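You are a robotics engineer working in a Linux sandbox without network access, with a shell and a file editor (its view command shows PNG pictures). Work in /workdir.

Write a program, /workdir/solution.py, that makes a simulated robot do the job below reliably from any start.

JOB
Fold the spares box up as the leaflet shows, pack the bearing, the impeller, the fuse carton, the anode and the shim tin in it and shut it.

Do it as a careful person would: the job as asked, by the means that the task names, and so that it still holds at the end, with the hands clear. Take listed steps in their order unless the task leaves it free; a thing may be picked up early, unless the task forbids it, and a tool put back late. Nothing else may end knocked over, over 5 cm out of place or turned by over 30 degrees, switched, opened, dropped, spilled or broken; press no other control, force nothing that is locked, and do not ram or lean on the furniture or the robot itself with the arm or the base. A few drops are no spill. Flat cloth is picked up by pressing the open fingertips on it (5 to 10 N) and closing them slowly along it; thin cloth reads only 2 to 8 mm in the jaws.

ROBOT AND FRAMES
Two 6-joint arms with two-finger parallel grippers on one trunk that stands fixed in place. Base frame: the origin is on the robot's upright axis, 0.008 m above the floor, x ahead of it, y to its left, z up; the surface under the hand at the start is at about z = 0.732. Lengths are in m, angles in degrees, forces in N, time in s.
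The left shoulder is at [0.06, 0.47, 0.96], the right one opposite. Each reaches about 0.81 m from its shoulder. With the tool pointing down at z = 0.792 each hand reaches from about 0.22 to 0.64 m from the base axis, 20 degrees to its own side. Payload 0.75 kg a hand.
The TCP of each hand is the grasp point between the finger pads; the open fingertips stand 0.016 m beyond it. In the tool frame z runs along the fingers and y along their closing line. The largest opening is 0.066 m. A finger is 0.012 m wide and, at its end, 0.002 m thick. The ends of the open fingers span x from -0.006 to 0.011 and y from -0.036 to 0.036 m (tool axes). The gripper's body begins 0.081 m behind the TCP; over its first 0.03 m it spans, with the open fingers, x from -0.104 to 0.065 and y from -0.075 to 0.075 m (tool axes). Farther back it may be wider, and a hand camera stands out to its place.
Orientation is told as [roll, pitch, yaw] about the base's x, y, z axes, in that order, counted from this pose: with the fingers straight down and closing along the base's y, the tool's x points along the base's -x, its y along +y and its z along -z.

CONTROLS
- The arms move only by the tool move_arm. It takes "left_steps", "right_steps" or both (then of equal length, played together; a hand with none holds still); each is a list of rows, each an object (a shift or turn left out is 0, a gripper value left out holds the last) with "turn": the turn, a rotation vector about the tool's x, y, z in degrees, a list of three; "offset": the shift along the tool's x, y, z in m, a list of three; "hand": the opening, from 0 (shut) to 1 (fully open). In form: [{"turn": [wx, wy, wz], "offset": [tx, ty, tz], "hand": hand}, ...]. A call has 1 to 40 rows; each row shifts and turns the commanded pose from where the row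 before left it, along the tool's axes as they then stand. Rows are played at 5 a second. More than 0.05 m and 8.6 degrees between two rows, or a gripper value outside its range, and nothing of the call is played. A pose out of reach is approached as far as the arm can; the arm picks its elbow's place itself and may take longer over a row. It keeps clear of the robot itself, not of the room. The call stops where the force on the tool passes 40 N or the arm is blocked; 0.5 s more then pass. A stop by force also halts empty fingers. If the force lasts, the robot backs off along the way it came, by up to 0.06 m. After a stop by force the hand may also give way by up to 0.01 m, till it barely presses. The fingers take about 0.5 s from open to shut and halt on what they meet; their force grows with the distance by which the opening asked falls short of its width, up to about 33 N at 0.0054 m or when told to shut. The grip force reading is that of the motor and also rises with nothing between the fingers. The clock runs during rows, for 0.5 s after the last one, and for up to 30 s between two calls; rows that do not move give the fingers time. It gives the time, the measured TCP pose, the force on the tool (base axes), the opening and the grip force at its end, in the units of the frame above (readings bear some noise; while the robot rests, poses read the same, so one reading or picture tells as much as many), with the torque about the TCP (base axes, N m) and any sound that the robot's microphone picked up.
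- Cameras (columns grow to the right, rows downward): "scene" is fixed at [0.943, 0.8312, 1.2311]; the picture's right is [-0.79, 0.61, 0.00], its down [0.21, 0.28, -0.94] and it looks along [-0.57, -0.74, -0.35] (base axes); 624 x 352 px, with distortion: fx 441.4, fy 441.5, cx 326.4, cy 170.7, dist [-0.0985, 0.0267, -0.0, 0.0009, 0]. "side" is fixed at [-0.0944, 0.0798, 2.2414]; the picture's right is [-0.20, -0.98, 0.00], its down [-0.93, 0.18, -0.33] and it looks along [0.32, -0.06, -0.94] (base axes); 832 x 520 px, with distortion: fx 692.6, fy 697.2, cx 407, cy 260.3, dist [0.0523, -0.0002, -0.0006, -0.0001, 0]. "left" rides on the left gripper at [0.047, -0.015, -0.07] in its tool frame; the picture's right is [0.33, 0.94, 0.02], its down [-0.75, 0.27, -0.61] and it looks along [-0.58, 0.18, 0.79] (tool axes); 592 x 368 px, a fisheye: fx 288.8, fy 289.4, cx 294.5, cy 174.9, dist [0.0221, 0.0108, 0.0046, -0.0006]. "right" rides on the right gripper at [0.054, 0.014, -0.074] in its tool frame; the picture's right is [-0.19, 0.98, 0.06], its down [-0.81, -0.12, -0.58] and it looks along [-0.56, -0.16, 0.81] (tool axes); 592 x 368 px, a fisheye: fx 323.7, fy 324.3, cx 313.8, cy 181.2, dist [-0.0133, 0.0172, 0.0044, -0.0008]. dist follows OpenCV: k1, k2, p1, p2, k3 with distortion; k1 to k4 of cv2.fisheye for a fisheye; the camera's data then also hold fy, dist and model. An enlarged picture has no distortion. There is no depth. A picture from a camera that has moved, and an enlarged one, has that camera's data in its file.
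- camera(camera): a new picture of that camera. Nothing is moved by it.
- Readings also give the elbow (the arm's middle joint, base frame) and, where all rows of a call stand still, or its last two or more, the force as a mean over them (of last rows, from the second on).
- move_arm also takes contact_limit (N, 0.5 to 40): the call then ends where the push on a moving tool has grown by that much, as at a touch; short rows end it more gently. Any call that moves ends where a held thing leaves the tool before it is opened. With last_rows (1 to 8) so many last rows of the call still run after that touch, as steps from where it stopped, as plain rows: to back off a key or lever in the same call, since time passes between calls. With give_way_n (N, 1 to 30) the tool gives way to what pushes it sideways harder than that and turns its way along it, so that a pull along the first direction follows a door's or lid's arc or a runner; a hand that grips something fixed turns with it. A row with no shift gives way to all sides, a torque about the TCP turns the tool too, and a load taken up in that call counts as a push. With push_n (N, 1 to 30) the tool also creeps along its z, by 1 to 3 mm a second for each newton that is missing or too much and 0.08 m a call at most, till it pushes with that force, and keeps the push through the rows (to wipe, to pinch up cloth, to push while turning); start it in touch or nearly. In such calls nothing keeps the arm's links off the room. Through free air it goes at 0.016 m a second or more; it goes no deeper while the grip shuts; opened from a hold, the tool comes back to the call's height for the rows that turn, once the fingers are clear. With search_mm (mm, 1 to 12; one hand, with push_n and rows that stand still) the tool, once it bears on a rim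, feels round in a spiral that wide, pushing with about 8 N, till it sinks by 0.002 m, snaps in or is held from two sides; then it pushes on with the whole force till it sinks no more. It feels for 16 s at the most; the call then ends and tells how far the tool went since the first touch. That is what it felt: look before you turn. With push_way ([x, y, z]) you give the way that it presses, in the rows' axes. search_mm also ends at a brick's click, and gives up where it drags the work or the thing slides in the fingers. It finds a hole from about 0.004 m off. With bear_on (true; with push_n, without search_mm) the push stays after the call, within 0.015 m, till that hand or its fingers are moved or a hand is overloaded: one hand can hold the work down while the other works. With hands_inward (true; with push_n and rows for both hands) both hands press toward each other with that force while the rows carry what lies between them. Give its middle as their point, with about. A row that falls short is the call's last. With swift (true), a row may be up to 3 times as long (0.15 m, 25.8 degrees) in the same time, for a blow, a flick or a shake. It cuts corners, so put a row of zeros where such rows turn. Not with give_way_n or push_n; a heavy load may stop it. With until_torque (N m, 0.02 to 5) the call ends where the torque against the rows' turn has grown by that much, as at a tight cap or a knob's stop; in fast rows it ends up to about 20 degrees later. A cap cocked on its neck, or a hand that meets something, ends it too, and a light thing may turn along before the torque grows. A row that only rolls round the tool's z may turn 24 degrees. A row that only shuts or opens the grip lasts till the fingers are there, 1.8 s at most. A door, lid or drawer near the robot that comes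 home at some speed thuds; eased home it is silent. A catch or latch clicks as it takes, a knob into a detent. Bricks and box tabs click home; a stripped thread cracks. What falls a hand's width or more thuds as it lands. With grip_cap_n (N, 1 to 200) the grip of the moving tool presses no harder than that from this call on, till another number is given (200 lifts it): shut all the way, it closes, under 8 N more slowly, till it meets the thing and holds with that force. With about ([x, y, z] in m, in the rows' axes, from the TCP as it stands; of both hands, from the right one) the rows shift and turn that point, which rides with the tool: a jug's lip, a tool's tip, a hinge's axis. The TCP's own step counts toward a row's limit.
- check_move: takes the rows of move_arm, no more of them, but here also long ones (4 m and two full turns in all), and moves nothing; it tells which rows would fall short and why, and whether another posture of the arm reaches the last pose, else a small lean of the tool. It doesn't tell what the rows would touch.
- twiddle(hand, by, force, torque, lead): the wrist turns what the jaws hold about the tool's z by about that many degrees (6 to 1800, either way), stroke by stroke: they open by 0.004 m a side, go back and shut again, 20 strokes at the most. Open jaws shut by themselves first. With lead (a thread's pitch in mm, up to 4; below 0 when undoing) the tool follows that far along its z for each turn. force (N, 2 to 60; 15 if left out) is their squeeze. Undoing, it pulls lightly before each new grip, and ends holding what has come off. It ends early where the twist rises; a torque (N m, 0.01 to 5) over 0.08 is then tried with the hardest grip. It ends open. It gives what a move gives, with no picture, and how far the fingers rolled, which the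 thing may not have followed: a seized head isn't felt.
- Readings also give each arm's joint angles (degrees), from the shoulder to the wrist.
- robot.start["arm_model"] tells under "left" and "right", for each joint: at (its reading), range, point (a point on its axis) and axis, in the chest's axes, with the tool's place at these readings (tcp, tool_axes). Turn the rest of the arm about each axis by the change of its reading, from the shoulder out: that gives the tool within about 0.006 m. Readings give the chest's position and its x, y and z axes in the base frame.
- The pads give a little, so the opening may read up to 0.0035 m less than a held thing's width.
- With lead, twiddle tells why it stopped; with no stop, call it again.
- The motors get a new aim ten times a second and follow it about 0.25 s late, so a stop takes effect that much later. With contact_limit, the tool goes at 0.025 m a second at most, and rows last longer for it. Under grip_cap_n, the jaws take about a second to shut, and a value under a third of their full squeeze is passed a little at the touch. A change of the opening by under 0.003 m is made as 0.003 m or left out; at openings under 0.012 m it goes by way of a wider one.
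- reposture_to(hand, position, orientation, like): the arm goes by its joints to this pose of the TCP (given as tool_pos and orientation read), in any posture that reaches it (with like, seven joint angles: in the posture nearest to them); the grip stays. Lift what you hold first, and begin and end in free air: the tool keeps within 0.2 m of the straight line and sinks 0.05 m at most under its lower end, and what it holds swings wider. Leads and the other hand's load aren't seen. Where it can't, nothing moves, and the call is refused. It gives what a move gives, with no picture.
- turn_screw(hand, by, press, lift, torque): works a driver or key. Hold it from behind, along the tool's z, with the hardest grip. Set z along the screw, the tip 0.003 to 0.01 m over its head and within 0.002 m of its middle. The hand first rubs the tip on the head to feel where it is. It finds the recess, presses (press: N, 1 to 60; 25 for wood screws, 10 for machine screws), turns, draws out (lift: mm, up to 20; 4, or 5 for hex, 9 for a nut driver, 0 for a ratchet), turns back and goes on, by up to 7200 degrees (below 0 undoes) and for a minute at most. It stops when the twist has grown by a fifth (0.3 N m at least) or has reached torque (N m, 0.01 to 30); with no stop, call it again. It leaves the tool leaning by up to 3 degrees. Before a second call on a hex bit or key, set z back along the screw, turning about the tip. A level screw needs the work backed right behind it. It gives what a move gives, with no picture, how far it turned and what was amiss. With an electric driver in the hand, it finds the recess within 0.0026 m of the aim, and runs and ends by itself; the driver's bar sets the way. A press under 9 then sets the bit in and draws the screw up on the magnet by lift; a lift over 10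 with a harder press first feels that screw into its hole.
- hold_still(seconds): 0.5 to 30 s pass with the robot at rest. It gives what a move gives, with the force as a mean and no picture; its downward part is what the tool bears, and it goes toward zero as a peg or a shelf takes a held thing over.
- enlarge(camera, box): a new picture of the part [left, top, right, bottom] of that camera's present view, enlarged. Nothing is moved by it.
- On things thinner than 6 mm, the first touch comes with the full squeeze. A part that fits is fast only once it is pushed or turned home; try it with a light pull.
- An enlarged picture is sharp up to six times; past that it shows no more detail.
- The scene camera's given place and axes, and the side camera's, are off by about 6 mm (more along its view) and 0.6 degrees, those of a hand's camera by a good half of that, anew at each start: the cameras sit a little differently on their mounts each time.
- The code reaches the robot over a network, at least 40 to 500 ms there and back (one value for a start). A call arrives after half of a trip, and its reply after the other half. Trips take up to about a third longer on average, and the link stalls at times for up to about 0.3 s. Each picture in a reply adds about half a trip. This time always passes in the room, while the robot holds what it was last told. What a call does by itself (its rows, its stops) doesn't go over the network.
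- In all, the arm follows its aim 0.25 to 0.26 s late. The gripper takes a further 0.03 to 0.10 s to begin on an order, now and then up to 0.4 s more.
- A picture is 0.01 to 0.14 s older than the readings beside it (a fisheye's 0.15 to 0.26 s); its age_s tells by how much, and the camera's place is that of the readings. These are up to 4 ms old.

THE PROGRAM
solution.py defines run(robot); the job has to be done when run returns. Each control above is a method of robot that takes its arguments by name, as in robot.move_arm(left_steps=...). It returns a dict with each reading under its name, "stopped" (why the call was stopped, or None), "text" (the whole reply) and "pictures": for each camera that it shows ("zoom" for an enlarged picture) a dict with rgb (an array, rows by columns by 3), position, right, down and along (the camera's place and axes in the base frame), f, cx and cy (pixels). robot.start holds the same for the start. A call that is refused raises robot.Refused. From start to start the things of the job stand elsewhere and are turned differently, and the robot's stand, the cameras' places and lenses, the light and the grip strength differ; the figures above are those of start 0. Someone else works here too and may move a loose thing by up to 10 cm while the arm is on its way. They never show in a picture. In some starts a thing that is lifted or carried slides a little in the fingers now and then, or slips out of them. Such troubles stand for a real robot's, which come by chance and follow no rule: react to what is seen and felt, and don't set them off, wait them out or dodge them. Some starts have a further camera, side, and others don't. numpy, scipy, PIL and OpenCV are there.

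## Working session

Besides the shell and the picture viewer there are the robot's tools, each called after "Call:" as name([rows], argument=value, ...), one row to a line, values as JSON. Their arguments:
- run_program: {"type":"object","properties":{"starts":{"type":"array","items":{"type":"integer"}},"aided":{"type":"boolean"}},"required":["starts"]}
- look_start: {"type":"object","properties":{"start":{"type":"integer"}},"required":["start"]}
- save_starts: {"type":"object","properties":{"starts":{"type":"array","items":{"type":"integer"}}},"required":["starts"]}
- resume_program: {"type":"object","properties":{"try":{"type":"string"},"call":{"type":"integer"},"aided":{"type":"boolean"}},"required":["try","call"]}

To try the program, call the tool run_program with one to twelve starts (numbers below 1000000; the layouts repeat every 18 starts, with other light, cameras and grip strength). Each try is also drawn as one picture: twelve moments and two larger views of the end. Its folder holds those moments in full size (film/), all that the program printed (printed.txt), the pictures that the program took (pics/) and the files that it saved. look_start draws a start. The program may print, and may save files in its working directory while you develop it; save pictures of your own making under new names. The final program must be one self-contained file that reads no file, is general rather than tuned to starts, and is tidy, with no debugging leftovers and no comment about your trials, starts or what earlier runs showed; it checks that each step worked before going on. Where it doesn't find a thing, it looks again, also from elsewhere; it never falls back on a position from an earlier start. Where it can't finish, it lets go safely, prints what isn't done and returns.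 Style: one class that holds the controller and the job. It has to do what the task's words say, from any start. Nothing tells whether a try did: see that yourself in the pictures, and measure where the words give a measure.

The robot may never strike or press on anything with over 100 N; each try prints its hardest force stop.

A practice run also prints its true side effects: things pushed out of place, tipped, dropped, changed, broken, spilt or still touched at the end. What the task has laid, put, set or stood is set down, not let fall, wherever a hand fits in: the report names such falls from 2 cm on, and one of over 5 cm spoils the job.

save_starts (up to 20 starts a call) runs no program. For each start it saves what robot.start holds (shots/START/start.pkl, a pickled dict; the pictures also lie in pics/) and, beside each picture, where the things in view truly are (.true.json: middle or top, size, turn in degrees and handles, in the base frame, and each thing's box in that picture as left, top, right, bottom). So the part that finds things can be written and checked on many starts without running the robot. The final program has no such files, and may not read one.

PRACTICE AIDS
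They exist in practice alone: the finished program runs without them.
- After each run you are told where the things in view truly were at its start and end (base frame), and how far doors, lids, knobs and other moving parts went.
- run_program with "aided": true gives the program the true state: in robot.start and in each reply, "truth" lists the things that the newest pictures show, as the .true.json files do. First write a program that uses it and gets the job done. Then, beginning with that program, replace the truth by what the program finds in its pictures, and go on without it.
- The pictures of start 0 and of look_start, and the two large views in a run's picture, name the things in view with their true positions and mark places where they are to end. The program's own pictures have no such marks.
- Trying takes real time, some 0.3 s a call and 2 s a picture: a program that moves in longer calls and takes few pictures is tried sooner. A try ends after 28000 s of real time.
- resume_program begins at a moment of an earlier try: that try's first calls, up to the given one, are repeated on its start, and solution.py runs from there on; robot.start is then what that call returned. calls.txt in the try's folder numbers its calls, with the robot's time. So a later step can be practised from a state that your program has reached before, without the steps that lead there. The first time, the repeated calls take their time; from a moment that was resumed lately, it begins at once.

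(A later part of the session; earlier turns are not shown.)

```bash
cd /workdir && ls runs/123_start367 runs/123_start367/film | head -40 && grep -n -i "stop" runs/123_start367/calls.txt | head; head -c 1500 runs/123_start367/calls.txt
```

```text
runs/123_start367:
calls.txt
film
film.png
pics
printed.txt
solution.py

runs/123_start367/film:
00_0s.png
01_47s.png
02_117s.png
03_183s.png
04_293s.png
05_410s.png
06_646s.png
07_904s.png
08_1118s.png
09_1307s.png
10_1625s.png
11_1807s.png
1 2.5 s reposture_to
2 4.0 s reposture_to
3 7.0 s move_arm
4 7.3 s camera
5 10.9 s move_arm
6 11.2 s camera
7 14.5 s move_arm
8 14.8 s camera
9 19.6 s move_arm
10 19.9 s camera
11 23.3 s move_arm
12 23.6 s camera
13 27.2 s move_arm
14 27.5 s camera
15 30.7 s move_arm
16 30.9 s camera
17 35.7 s move_arm
18 36.0 s camera
19 47.1 s move_arm
20 47.4 s camera
21 51.2 s move_arm
22 51.5 s camera
23 59.5 s move_arm
24 61.3 s move_arm
25 61.6 s camera
26 67.4 s move_arm
27 67.7 s camera
28 75.8 s move_arm
29 77.6 s move_arm
30 77.8 s camera
31 84.0 s move_arm
32 84.3 s camera
33 89.3 s move_arm
34 89.5 s camera
35 95.7 s move_arm
36 96.0 s camera
37 100.1 s move_arm
38 100.4 s camera
39 108.8 s move_arm
40 117.1 s move_arm
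41 117.4 s camera
42 122.6 s move_arm
43 122.9 s camera
44 128.2 s move_arm
45 128.4 s camera
46 134.4 s move_arm
47 134.7 s camera
48 141.9 s move_arm
49 142.2 s camera
50 150.2 s move_arm
51 152.4 s move_arm
52 152.8 s camera
53 161.2 s move_arm
54 169.1 s move_arm
55 170.2 s move_arm
56 170.5 s camera
57 175.3 s move_arm
58 175.6 s camera
59 183.1 s move_arm
60 183.4 s camera
61 185.0 s reposture_to
62 192.9 s move_arm
63 193.9 s move_arm
64 230.7 s move_arm
65 232.2 s move_arm
66 233.2 s move_arm
67 238.3 s move_arm
68 240.1 s move_arm
69 243.3 s move_arm
70 243.6 s camera
71 249.0 s move_arm
72 249.3 s camera
73 255.0 s move_arm
74 255.4 s camera
75 261.9 s move_arm
76 263.7 s move_arm
77 264.8 s move_arm
78 265.8 s move_arm
79 266.9 s move_arm
80 268.4 s move# NOTES (dev only)
```

View /workdir/runs/123_start367/film.png

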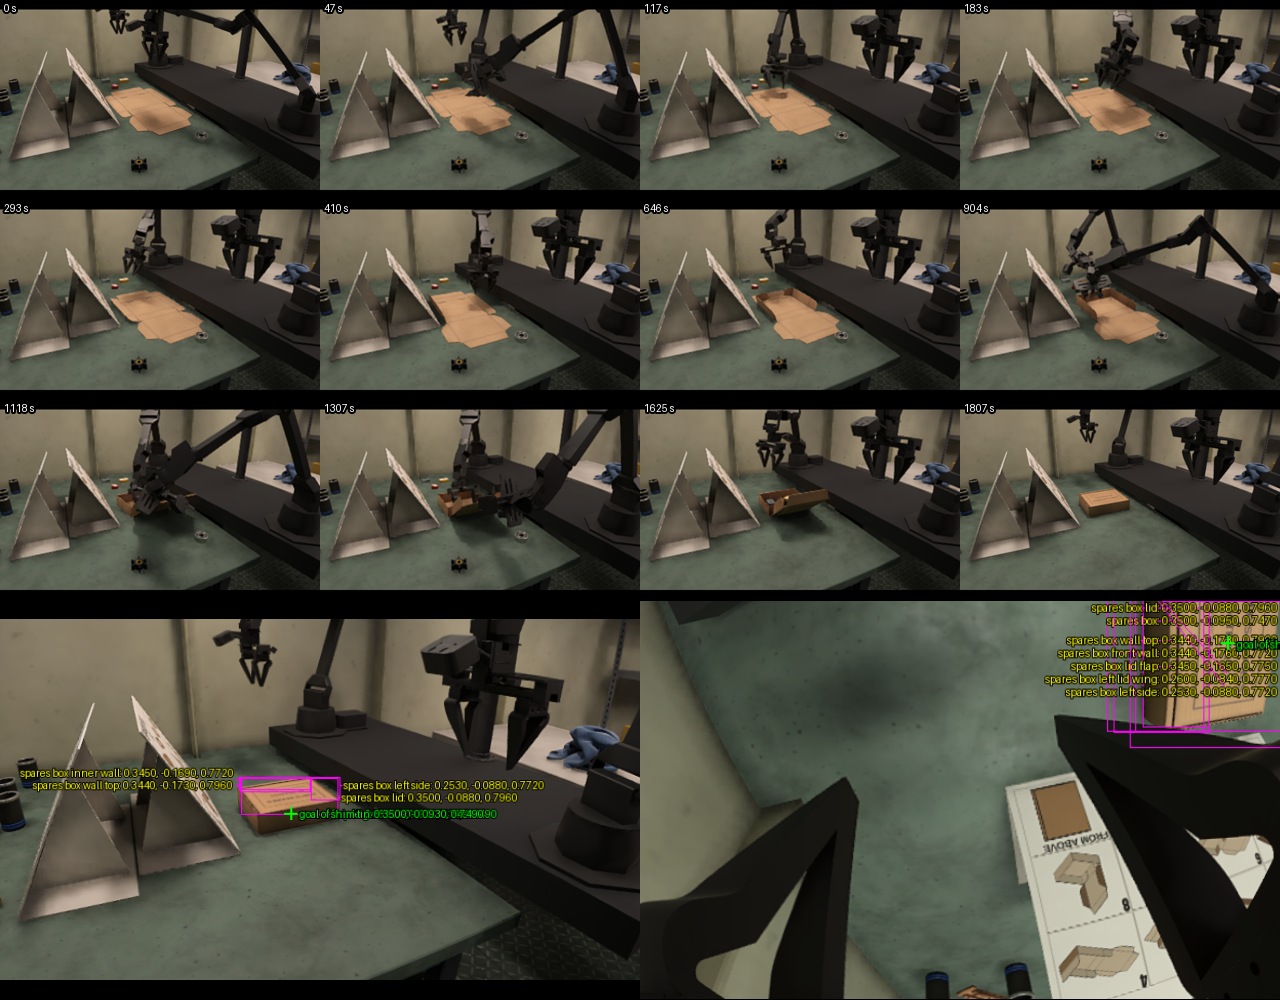

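```bash
cd /workdir && sed -n 470,596p runs/123_start367/calls.txt | awk '{printf "%s %s %s | ", $1,$2,$4}'; echo; cat dev/pc; ls runs/123_start367/pics | tail -90 | grep png | tr '\n' ' '
```

```text
470 1406.9 camera | 471 1409.5 move_arm | 472 1410.5 move_arm | 473 1412.3 move_arm | 474 1413.8 move_arm | 475 1420.3 move_arm | 476 1422.6 move_arm | 477 1423.7 move_arm | 478 1425.5 move_arm | 479 1431.3 move_arm | 480 1431.6 camera | 481 1437.2 move_arm | 482 1437.5 camera | 483 1444.4 move_arm | 484 1444.7 camera | 485 1458.2 move_arm | 486 1461.7 move_arm | 487 1462.0 camera | 488 1465.7 move_arm | 489 1466.0 camera | 490 1468.3 move_arm | 491 1469.3 move_arm | 492 1472.3 move_arm | 493 1473.8 move_arm | 494 1480.3 move_arm | 495 1482.8 move_arm | 496 1483.9 move_arm | 497 1485.7 move_arm | 498 1487.1 reposture_to | 499 1494.1 move_arm | 500 1494.4 camera | 501 1499.5 move_arm | 502 1499.8 camera | 503 1504.3 move_arm | 504 1504.6 camera | 505 1510.5 move_arm | 506 1510.8 camera | 507 1517.8 move_arm | 508 1518.0 camera | 509 1526.6 move_arm | 510 1527.6 move_arm | 511 1527.9 camera | 512 1543.4 move_arm | 513 1543.7 camera | 514 1546.9 move_arm | 515 1547.2 camera | 516 1549.5 move_arm | 517 1550.5 move_arm | 518 1551.7 move_arm | 519 1553.2 move_arm | 520 1560.2 move_arm | 521 1562.3 move_arm | 522 1563.5 move_arm | 523 1565.3 move_arm | 524 1568.4 move_arm | 525 1568.6 camera | 526 1573.7 move_arm | 527 1574.0 camera | 528 1578.4 move_arm | 529 1578.7 camera | 530 1596.9 move_arm | 531 1597.3 camera | 532 1599.6 move_arm | 533 1599.9 camera | 534 1602.2 move_arm | 535 1603.3 move_arm | 536 1605.3 move_arm | 537 1606.9 move_arm | 538 1613.7 move_arm | 539 1615.9 move_arm | 540 1617.0 move_arm | 541 1618.8 move_arm | 542 1625.0 move_arm | 543 1625.3 camera | 544 1631.8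 move_arm | 545 1632.0 camera | 546 1636.4 move_arm | 547 1636.8 camera | 548 1657.8 move_arm | 549 1659.3 move_arm | 550 1660.3 move_arm | 551 1661.2 move_arm | 552 1662.8 move_arm | 553 1667.2 move_arm | 554 1667.4 camera | 555 1673.0 move_arm | 556 1673.3 camera | 557 1678.0 move_arm | 558 1678.3 camera | 559 1685.0 move_arm | 560 1686.7 move_arm | 561 1687.8 reposture_to | 562 1693.8 move_arm | 563 1701.7 move_arm | 564 1703.1 move_arm | 565 1704.8 move_arm | 566 1713.1 move_arm | 567 1714.8 move_arm | 568 1715.1 camera | 569 1721.6 move_arm | 570 1721.9 camera | 571 1726.5 move_arm | 572 1726.8 camera | 573 1735.3 move_arm | 574 1740.8 move_arm | 575 1742.0 move_arm | 576 1744.3 move_arm | 577 1747.7 move_arm | 578 1749.7 move_arm | 579 1754.8 move_arm | 580 1755.0 camera | 581 1761.4 move_arm | 582 1761.7 camera | 583 1766.5 move_arm | 584 1766.8 camera | 585 1771.4 move_arm | 586 1777.0 move_arm | 587 1778.9 move_arm | 588 1780.6 move_arm | 589 1785.3 move_arm | 590 1785.5 camera | 591 1791.7 move_arm | 592 1791.9 camera | 593 1796.8 move_arm | 594 1797.1 camera | 595 1802.7 move_arm | 596 1807.2 move_arm | 
#!/usr/bin/env python3
"""pc RUNDIR call... : montage of the pictures taken at these calls"""
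import cv2,numpy as np,glob,sys,os
d=glob.glob('/workdir/runs/'+sys.argv[1])[0]
calls=[int(l.split()[0]) for l in open(d+'/calls.txt') if l.split()[-1] in('camera','enlarge')]
fs=sorted((f for f in glob.glob(d+'/pics/*.png') if not os.path.basename(f).startswith('000')),key=lambda f:int(os.path.basename(f).split('_')[0]))
print(len(calls),len(fs))
m=dict(zip(calls,fs)); ims=[cv2.resize(cv2.imread(m[int(c)]),(592,368)) for c in sys.argv[2:]]; print([os.path.basename(m[int(c)]) for c in sys.argv[2:]])
ims+=[ims[0]*0]*(len(ims)%2)
cv2.imwrite('/tmp/m.png',np.vstack([np.hstack(ims[k:k+2]) for k in range(0,len(ims),2)]))
483_left.png 485_left.png 495_left.png 497_left.png 499_left.png 502_left.png 504_left.png 516_left.png 518_left.png 520_left.png 522_left.png 524_left.png 534_left.png 536_left.png 538_left.png 542_right.png 544_right.png 555_right.png 557_right.png 559_right.png 561_right.png 563_right.png 566_right.png 569_right.png 571_right.png 581_right.png 583_right.png 585_right.png 587_right.png 589_right.png 600_right.png 602_right.png 604_right.png 611_right.png 613_right.png 615_right.png 626_right.png 628_right.png 630_right.png 638_right.png 640_right.png 642_right.png 648_right.png 650_right.png 652_right.png 
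```

```bash
cd /workdir && sed -n 340,556p src/e_job.py
```

```text
        self.go(LEFT, path[4:9], step=20)
        try:
            self.go(LEFT, path[9], step=20, contact_limit=18)
        except RuntimeError:  # the ears have stopped the wall early, which also ends the other hand's press
            self.press(RIGHT, 25)
        self.go(LEFT, path[10:-1], step=20)
        self.grip(LEFT, 40)
        self.go(LEFT, path[-1], step=20)
        self.rise(RIGHT, 75)
        self.look(LEFT, {"back wall": 34, "lid": 0, "flap": -9})
        require(self.angles["back wall"] > 20, "the back wall has not stayed up")

    def open_lid(self):
        return lid_frame(self.angles["back wall"], self.angles["lid"])

    def look_at_lid(self, expected):
        self.look(LEFT, {**expected, **{name: self.angles[name] for name in ("back wall", "lid")}})

    def fold_wing(self, g):
        wing = SIDES[g] + " wing"
        self.begin(wing, "back wall", "lid")
        if self.angles[wing] < 25:
            self.hold(RIGHT, BACK_PIN, 27)
            path = self.choose(LEFT, wing_lift(g, self.open_lid(), self.angles[wing]), 20)
            self.travel(LEFT, path[0], 45)
            self.go(LEFT, path[1], step=20)
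            self.take_sheet()
            self.go(LEFT, path[2:-1])
            self.grip(LEFT, 22)
            self.go(LEFT, path[-1], step=20)
            self.look_at_lid({wing: 40})
        self.hold(RIGHT, BACK_PIN, 27)
        path, openings = self.choose(LEFT, wing_pinch(g, self.open_lid()), 30), WING_PINCH[:, 3]
        self.travel(LEFT, path[0], openings[0])
        self.go(LEFT, path[1], step=20)
        self.go(LEFT, path[2:], openings[2:], step=6, grip_cap_n=200)
        doubled = self.grip(LEFT, 0) > 3.2
        self.grip(LEFT, 16)
        self.go(LEFT, at(*21 * self.open_lid()[:3, 2]) @ path[-1], [JAWS], step=5)
        self.go(LEFT, path[0] @ inv(path[1]) @ self.aimed(LEFT), step=20)
        self.look_at_lid({wing: 94})
        require(doubled and self.angles[wing] > 86, f"the {wing} has not stayed in")

    def fold_flap(self):
        self.begin("flap", "back wall", "lid")
        self.hold(RIGHT, BACK_PIN, 27)
        path = self.choose(LEFT, flap_fold(self.angles["back wall"], self.angles["lid"], self.angles["flap"]), 20)
        self.travel(LEFT, path[0], 45)
        self.go(LEFT, path[1], step=20)
        self.take_sheet()
        self.go(LEFT, path[2:-1])
        self.grip(LEFT, 26)
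        self.go(LEFT, path[-1], step=20)
        self.rise(RIGHT, 75)
        self.look_at_lid({"flap": 53})
        require(self.angles["flap"] > 38, "the flap has not stayed in")

    # ------------------------------------------------------------ packing and shutting

    def lid_gap(self, reach):
        """How clear a spare with these extents keeps of the wings, the back ears and the flap of the shut box."""
        far, near = (89 + 41 * cos(np.clip(self.angles[name + " wing"], 92, 104)) for name in SIDES.values())
        return ((far, 76, near, 67) - reach[..., ::len(COMPASS) // 4]).min(-1)

    def bars_lid(self, name):
        return self.shapes[name].height > HEADROOM or self.lid_gap(extents(self.shapes[name], self.packed[name])) < 0

    def lays(self, shape, targets):
        """The ways to lay a spare at these places, shifted clear of walls and packed spares, with their gaps and shifts."""
        shifts = np.mgrid[-15:16:3, -15:16:3].reshape(2, -1)
        laid = at(*shifts)[:, None] @ (targets[:, None] @ COMPASS).reshape(-1, 4, 4)
        reach, distances = extents(shape, laid), norm(shifts.T)
        gaps = np.where(in_box(laid), self.lid_gap(reach), 99)
        for name, place in self.packed.items():
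            gaps = np.minimum(gaps, -(reach + np.roll(extents(self.shapes[name], place), len(COMPASS) // 2)).min(-1))
        best = (gaps.clip(max=8.5) - .15 * distances[:, None]).argmax(0), np.arange(gaps.shape[1])
        return laid[best], gaps[best], distances[best[0]]

    def gape(self, place, span):
        """How wide the jaws open to take a spare; less so in the box, where the walls are near."""
        return min(span + (14 if in_box(inv(self.box) @ place) else 26), JAWS)

    def plan_transfer(self, name, targets):
        """The merit, hand, width, grasp and last pose with which a spare is best taken to one of these places."""
        (length, width, height, period, _), place = self.shapes[name], self.spares.pop(name)
        above, plans = at(z=np.array([8, 60])), []
        for hand, pitch, span in product(HANDS, PITCHES, {length} if height > HEADROOM else {width, length}):
            squares = range(90 * (span > width), 360, period)
            headings, skews, rolls = np.array(list(product(squares, (0, 8, -8, 16, -16), (0, 8, -8, 16, -16)))).T
            starts = inv(self.box) @ place @ grasp(headings + skews, pitch, rolls)
            if self.joint_room(hand, self.postures(hand, self.box @ starts)).max() < -60 and plans:
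                continue
            rooms = self.margins(hand, above @ starts[:, None], self.box, self.gape(place, span), off_box=True)
            tips = [in_box(starts @ at(0, g * (span / 2 + 3))) for g in SIDES]
            rooms = np.interp(rooms, [-500, 2, 12, 25], [-1500, 2, 12, 12.2]) - 50 * (tips[0] != tips[1])
            rooms -= .6 * np.abs(rolls) + .6 * np.abs(skews) * (period > 20)
            nearest_first = np.argsort(norm((self.box @ targets)[:, :3, 3] - SHOULDER[hand]))
            laid, gaps, shifts = self.lays(self.shapes[name], targets[nearest_first])
            ends = laid @ grasp(squares[0], pitch)
            fits = np.minimum(self.margins(hand, above @ ends[:, None], self.box, span + 6, off_box=True), gaps - 2)
            fits = np.interp(fits, [-500, -2, 5, 25], [-1500, -3, 7.5, 8])
            fits -= 4.5 * (np.arange(len(ends)) // len(COMPASS)) + .3 * shifts
            merit = rooms.max() + fits.max() - abs(pitch) / 8 - 12 * (span > width)
            plans.append((merit, hand, span, starts[rooms.argmax()], ends[fits.argmax()]))
        self.spares[name] = place
        return max(plans, key=lambda plan: plan[0])

    def lookout(self, hand, start):
        """A pose short of a grasp, tilted if need be, from which the camera looks down on the spare."""
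        poses = at(z=12) @ start @ ry([0, 14, -14]) @ at(z=70)
        heights = (poses @ self.lenses[hand]["seat"])[:, 2, 3]
        merits = np.minimum(self.merits(hand, poses[:, None], self.box, off_box=True), (heights - 100) / 3)
        return poses[merits.clip(max=0).argmax()]

    def follow(self, picture, name, start):
        """The grasp corrected by what a picture shows of the spare, or None if that is no longer there."""
        place, shape = self.spares.pop(name), self.shapes[name]
        if not self.spot([picture], name, place) or self.shapes[name][:3] != shape[:3]:
            return None
        if shape.height > LYING and is_near(self.spares[name][:3, 3], place):  # a tall shape is better measured from afar
            self.spares[name] = place
        shift, own = inv(place) @ self.spares[name], inv(self.box) @ place
        angle = ((yaw(shift) + shape.period / 2) % shape.period - shape.period / 2) * (shape.period > 20)
        if norm(shift[:3, 3]) > 10 or abs(angle) > 10:
            return None
        if self.camera(picture)[2, 3] - self.box[2, 3] < 80:  # too flat a view to measure by
            return start
        return own @ at(*shift[:3, 3]) @ rz(angle) @ inv(own) @ start

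    def approach(self, name, targets):
        """Bring the open jaws just over a spare, following it if it is moved meanwhile; gives the plan that then holds."""
        place, missed = self.box, []
        for _ in range(5):
            require(name in self.spares or self.seek([name], place), f"the {name} is not to be seen")
            _, hand, span, start, end = self.plan_transfer(name, targets)
            self.park(OTHER[hand])
            self.travel(hand, self.lookout(hand, start))
            place, picture = self.spares[name], self.label(self.snap(hand))
            for other, known in self.spares.items():
                if other != name and norm((known - place)[:2, 3]) < 180:
                    self.spot([picture], other, known)
            start = self.follow(picture, name, start)
            if start is not None:
                place = self.spares[name]
                self.go(hand, at(z=self.shapes[name].height + 6) @ start, self.gape(place, span), step=20, grip_cap_n=200)
                closer = self.follow(self.label(self.snap(hand)), name, start)
                if closer is not None:
                    return hand, span, closer, end
                if any(norm((place - earlier)[:2, 3]) < 6 for earlier in missed):
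                    return hand, span, start, end  # it has not moved; the hand's shadow hides it
                missed.append(place)
            self.rise(hand, 75)
        raise RuntimeError(f"the {name} does not stay in sight")

    def leaning(self, hand, name, start):
        """A grasp tilted about the closing line, in the nearest place that has room for that."""
        shifts = np.mgrid[-150:151:15, -150:151:15].reshape(2, -1)
        ends = (at(*shifts, 2)[:, None] @ start @ at(z=7) @ ry([-45, 45]) @ at(z=-7)).reshape(-1, 4, 4)
        middles = (self.box @ ends)[:, :3, 3]
        room = np.min([box_distance(ends[:, :3, 3], self.angles, PIECES[1:]), self.scene_distance(middles),
                       self.spare_distance(middles, name), 50 * self.on_top(middles, 50)], 0) - 38
        room = np.minimum(room, self.margins(hand, at(z=np.array([0, 72])) @ ends[:, None], self.box, off_box=True))
        return ends[(room - norm((ends - start)[:, :3, 3]) / 20).argmax()]

    def pick_and_place(self, hand, name, span, start, end):
        start = at(*(self.aimed(hand) - self.reached(hand))[:2, 3]) @ start
        self.spares.pop(name, None)
        try:
            self.go(hand, start)
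            self.go(hand, at(z=np.clip((start - self.reached(hand))[2, 3], -8, 0)) @ start)
            width = self.grip(hand, 0, SQUEEZE[name])
            require(span - 16 < width < span + 9, f"the {name} is not in the jaws")
            self.load = name
            self.go(hand, at(z=32) @ start)
            self.travel(hand, at(z=72) @ end, None)
            self.go(hand, [at(z=12) @ end, at(z=-2) @ end])
            require(self.opening(hand) > width - 12, f"the {name} has slipped out")
        except RuntimeError:
            self.upset.add(name)
            self.let_go()
            self.seek([name], self.box @ self.aimed(hand))
            raise
        self.load, self.spares[name] = None, at(*(self.box @ end @ at(z=7))[:2, 3], self.box[2, 3])
        self.grip(hand, self.opening(hand) + 9)
        self.go(hand, [end @ at(z=12), at(z=65) @ end], step=20)

    def transfer(self, name, targets):
        """Take a spare to one of these places of the box frame; gives the hand that did it."""
        hand, span, start, end = self.approach(name, targets)
        if self.shapes[name].height > HEADROOM:  # it has landed on its edge; set down leaning, it sinks onto its face
            start = at(z=self.shapes[name].height / 2 - 12) @ start
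            self.spares.pop(name, None)
            self.pick_and_place(hand, name, span, start, self.leaning(hand, name, start))
            self.shapes[name] = SPARES[name][0]
            hand, span, start, end = self.approach(name, targets)
            require(self.shapes[name].height <= HEADROOM, f"the {name} still stands on its edge")
        self.pick_and_place(hand, name, span, start, end)
        return hand

    def stow(self, name):
        """Lay a spare in a free place of the box; gives the hand that did it."""
        taken = [norm((SLOTS - place)[:, :2, 3]).argmin() for place in self.packed.values()]
        count = len(SLOTS) - (SPARES[name][0].length > 54)  # the last one, in the middle, is tight for a long spare
        targets = SLOTS[[slot for slot in range(count) if slot not in taken] or [-1]]
        if name in self.spares and self.plan_transfer(name, targets)[0] < -10:
            self.set_aside(name, self.box)  # no grasp that reaches it where it lies has room in the box
        return self.transfer(name, targets)

    def take_stock(self, hand, name):
        """See that a spare is in the box, and note how everything in there now lies."""
        pictures = self.look(hand)
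        require(self.spot(pictures, name, self.spares[name]) or self.seek([name], self.box), f"the {name} is not to be seen")
        for other, place in self.packed.items():
            self.spot(pictures, other, self.box @ place)
        for each, place in list(self.spares.items()):
            self.packed.pop(each, None)
            if in_box(inv(self.box) @ place):
```

```bash
cd /workdir && cmp solution.py solution_123.py && echo same && dev/pc 123_start367 500 504 506 508 511 513 515 525
```

```text
same
135 135
['555_right.png', '559_right.png', '561_right.png', '563_right.png', '566_right.png', '569_right.png', '571_right.png', '581_right.png']
```

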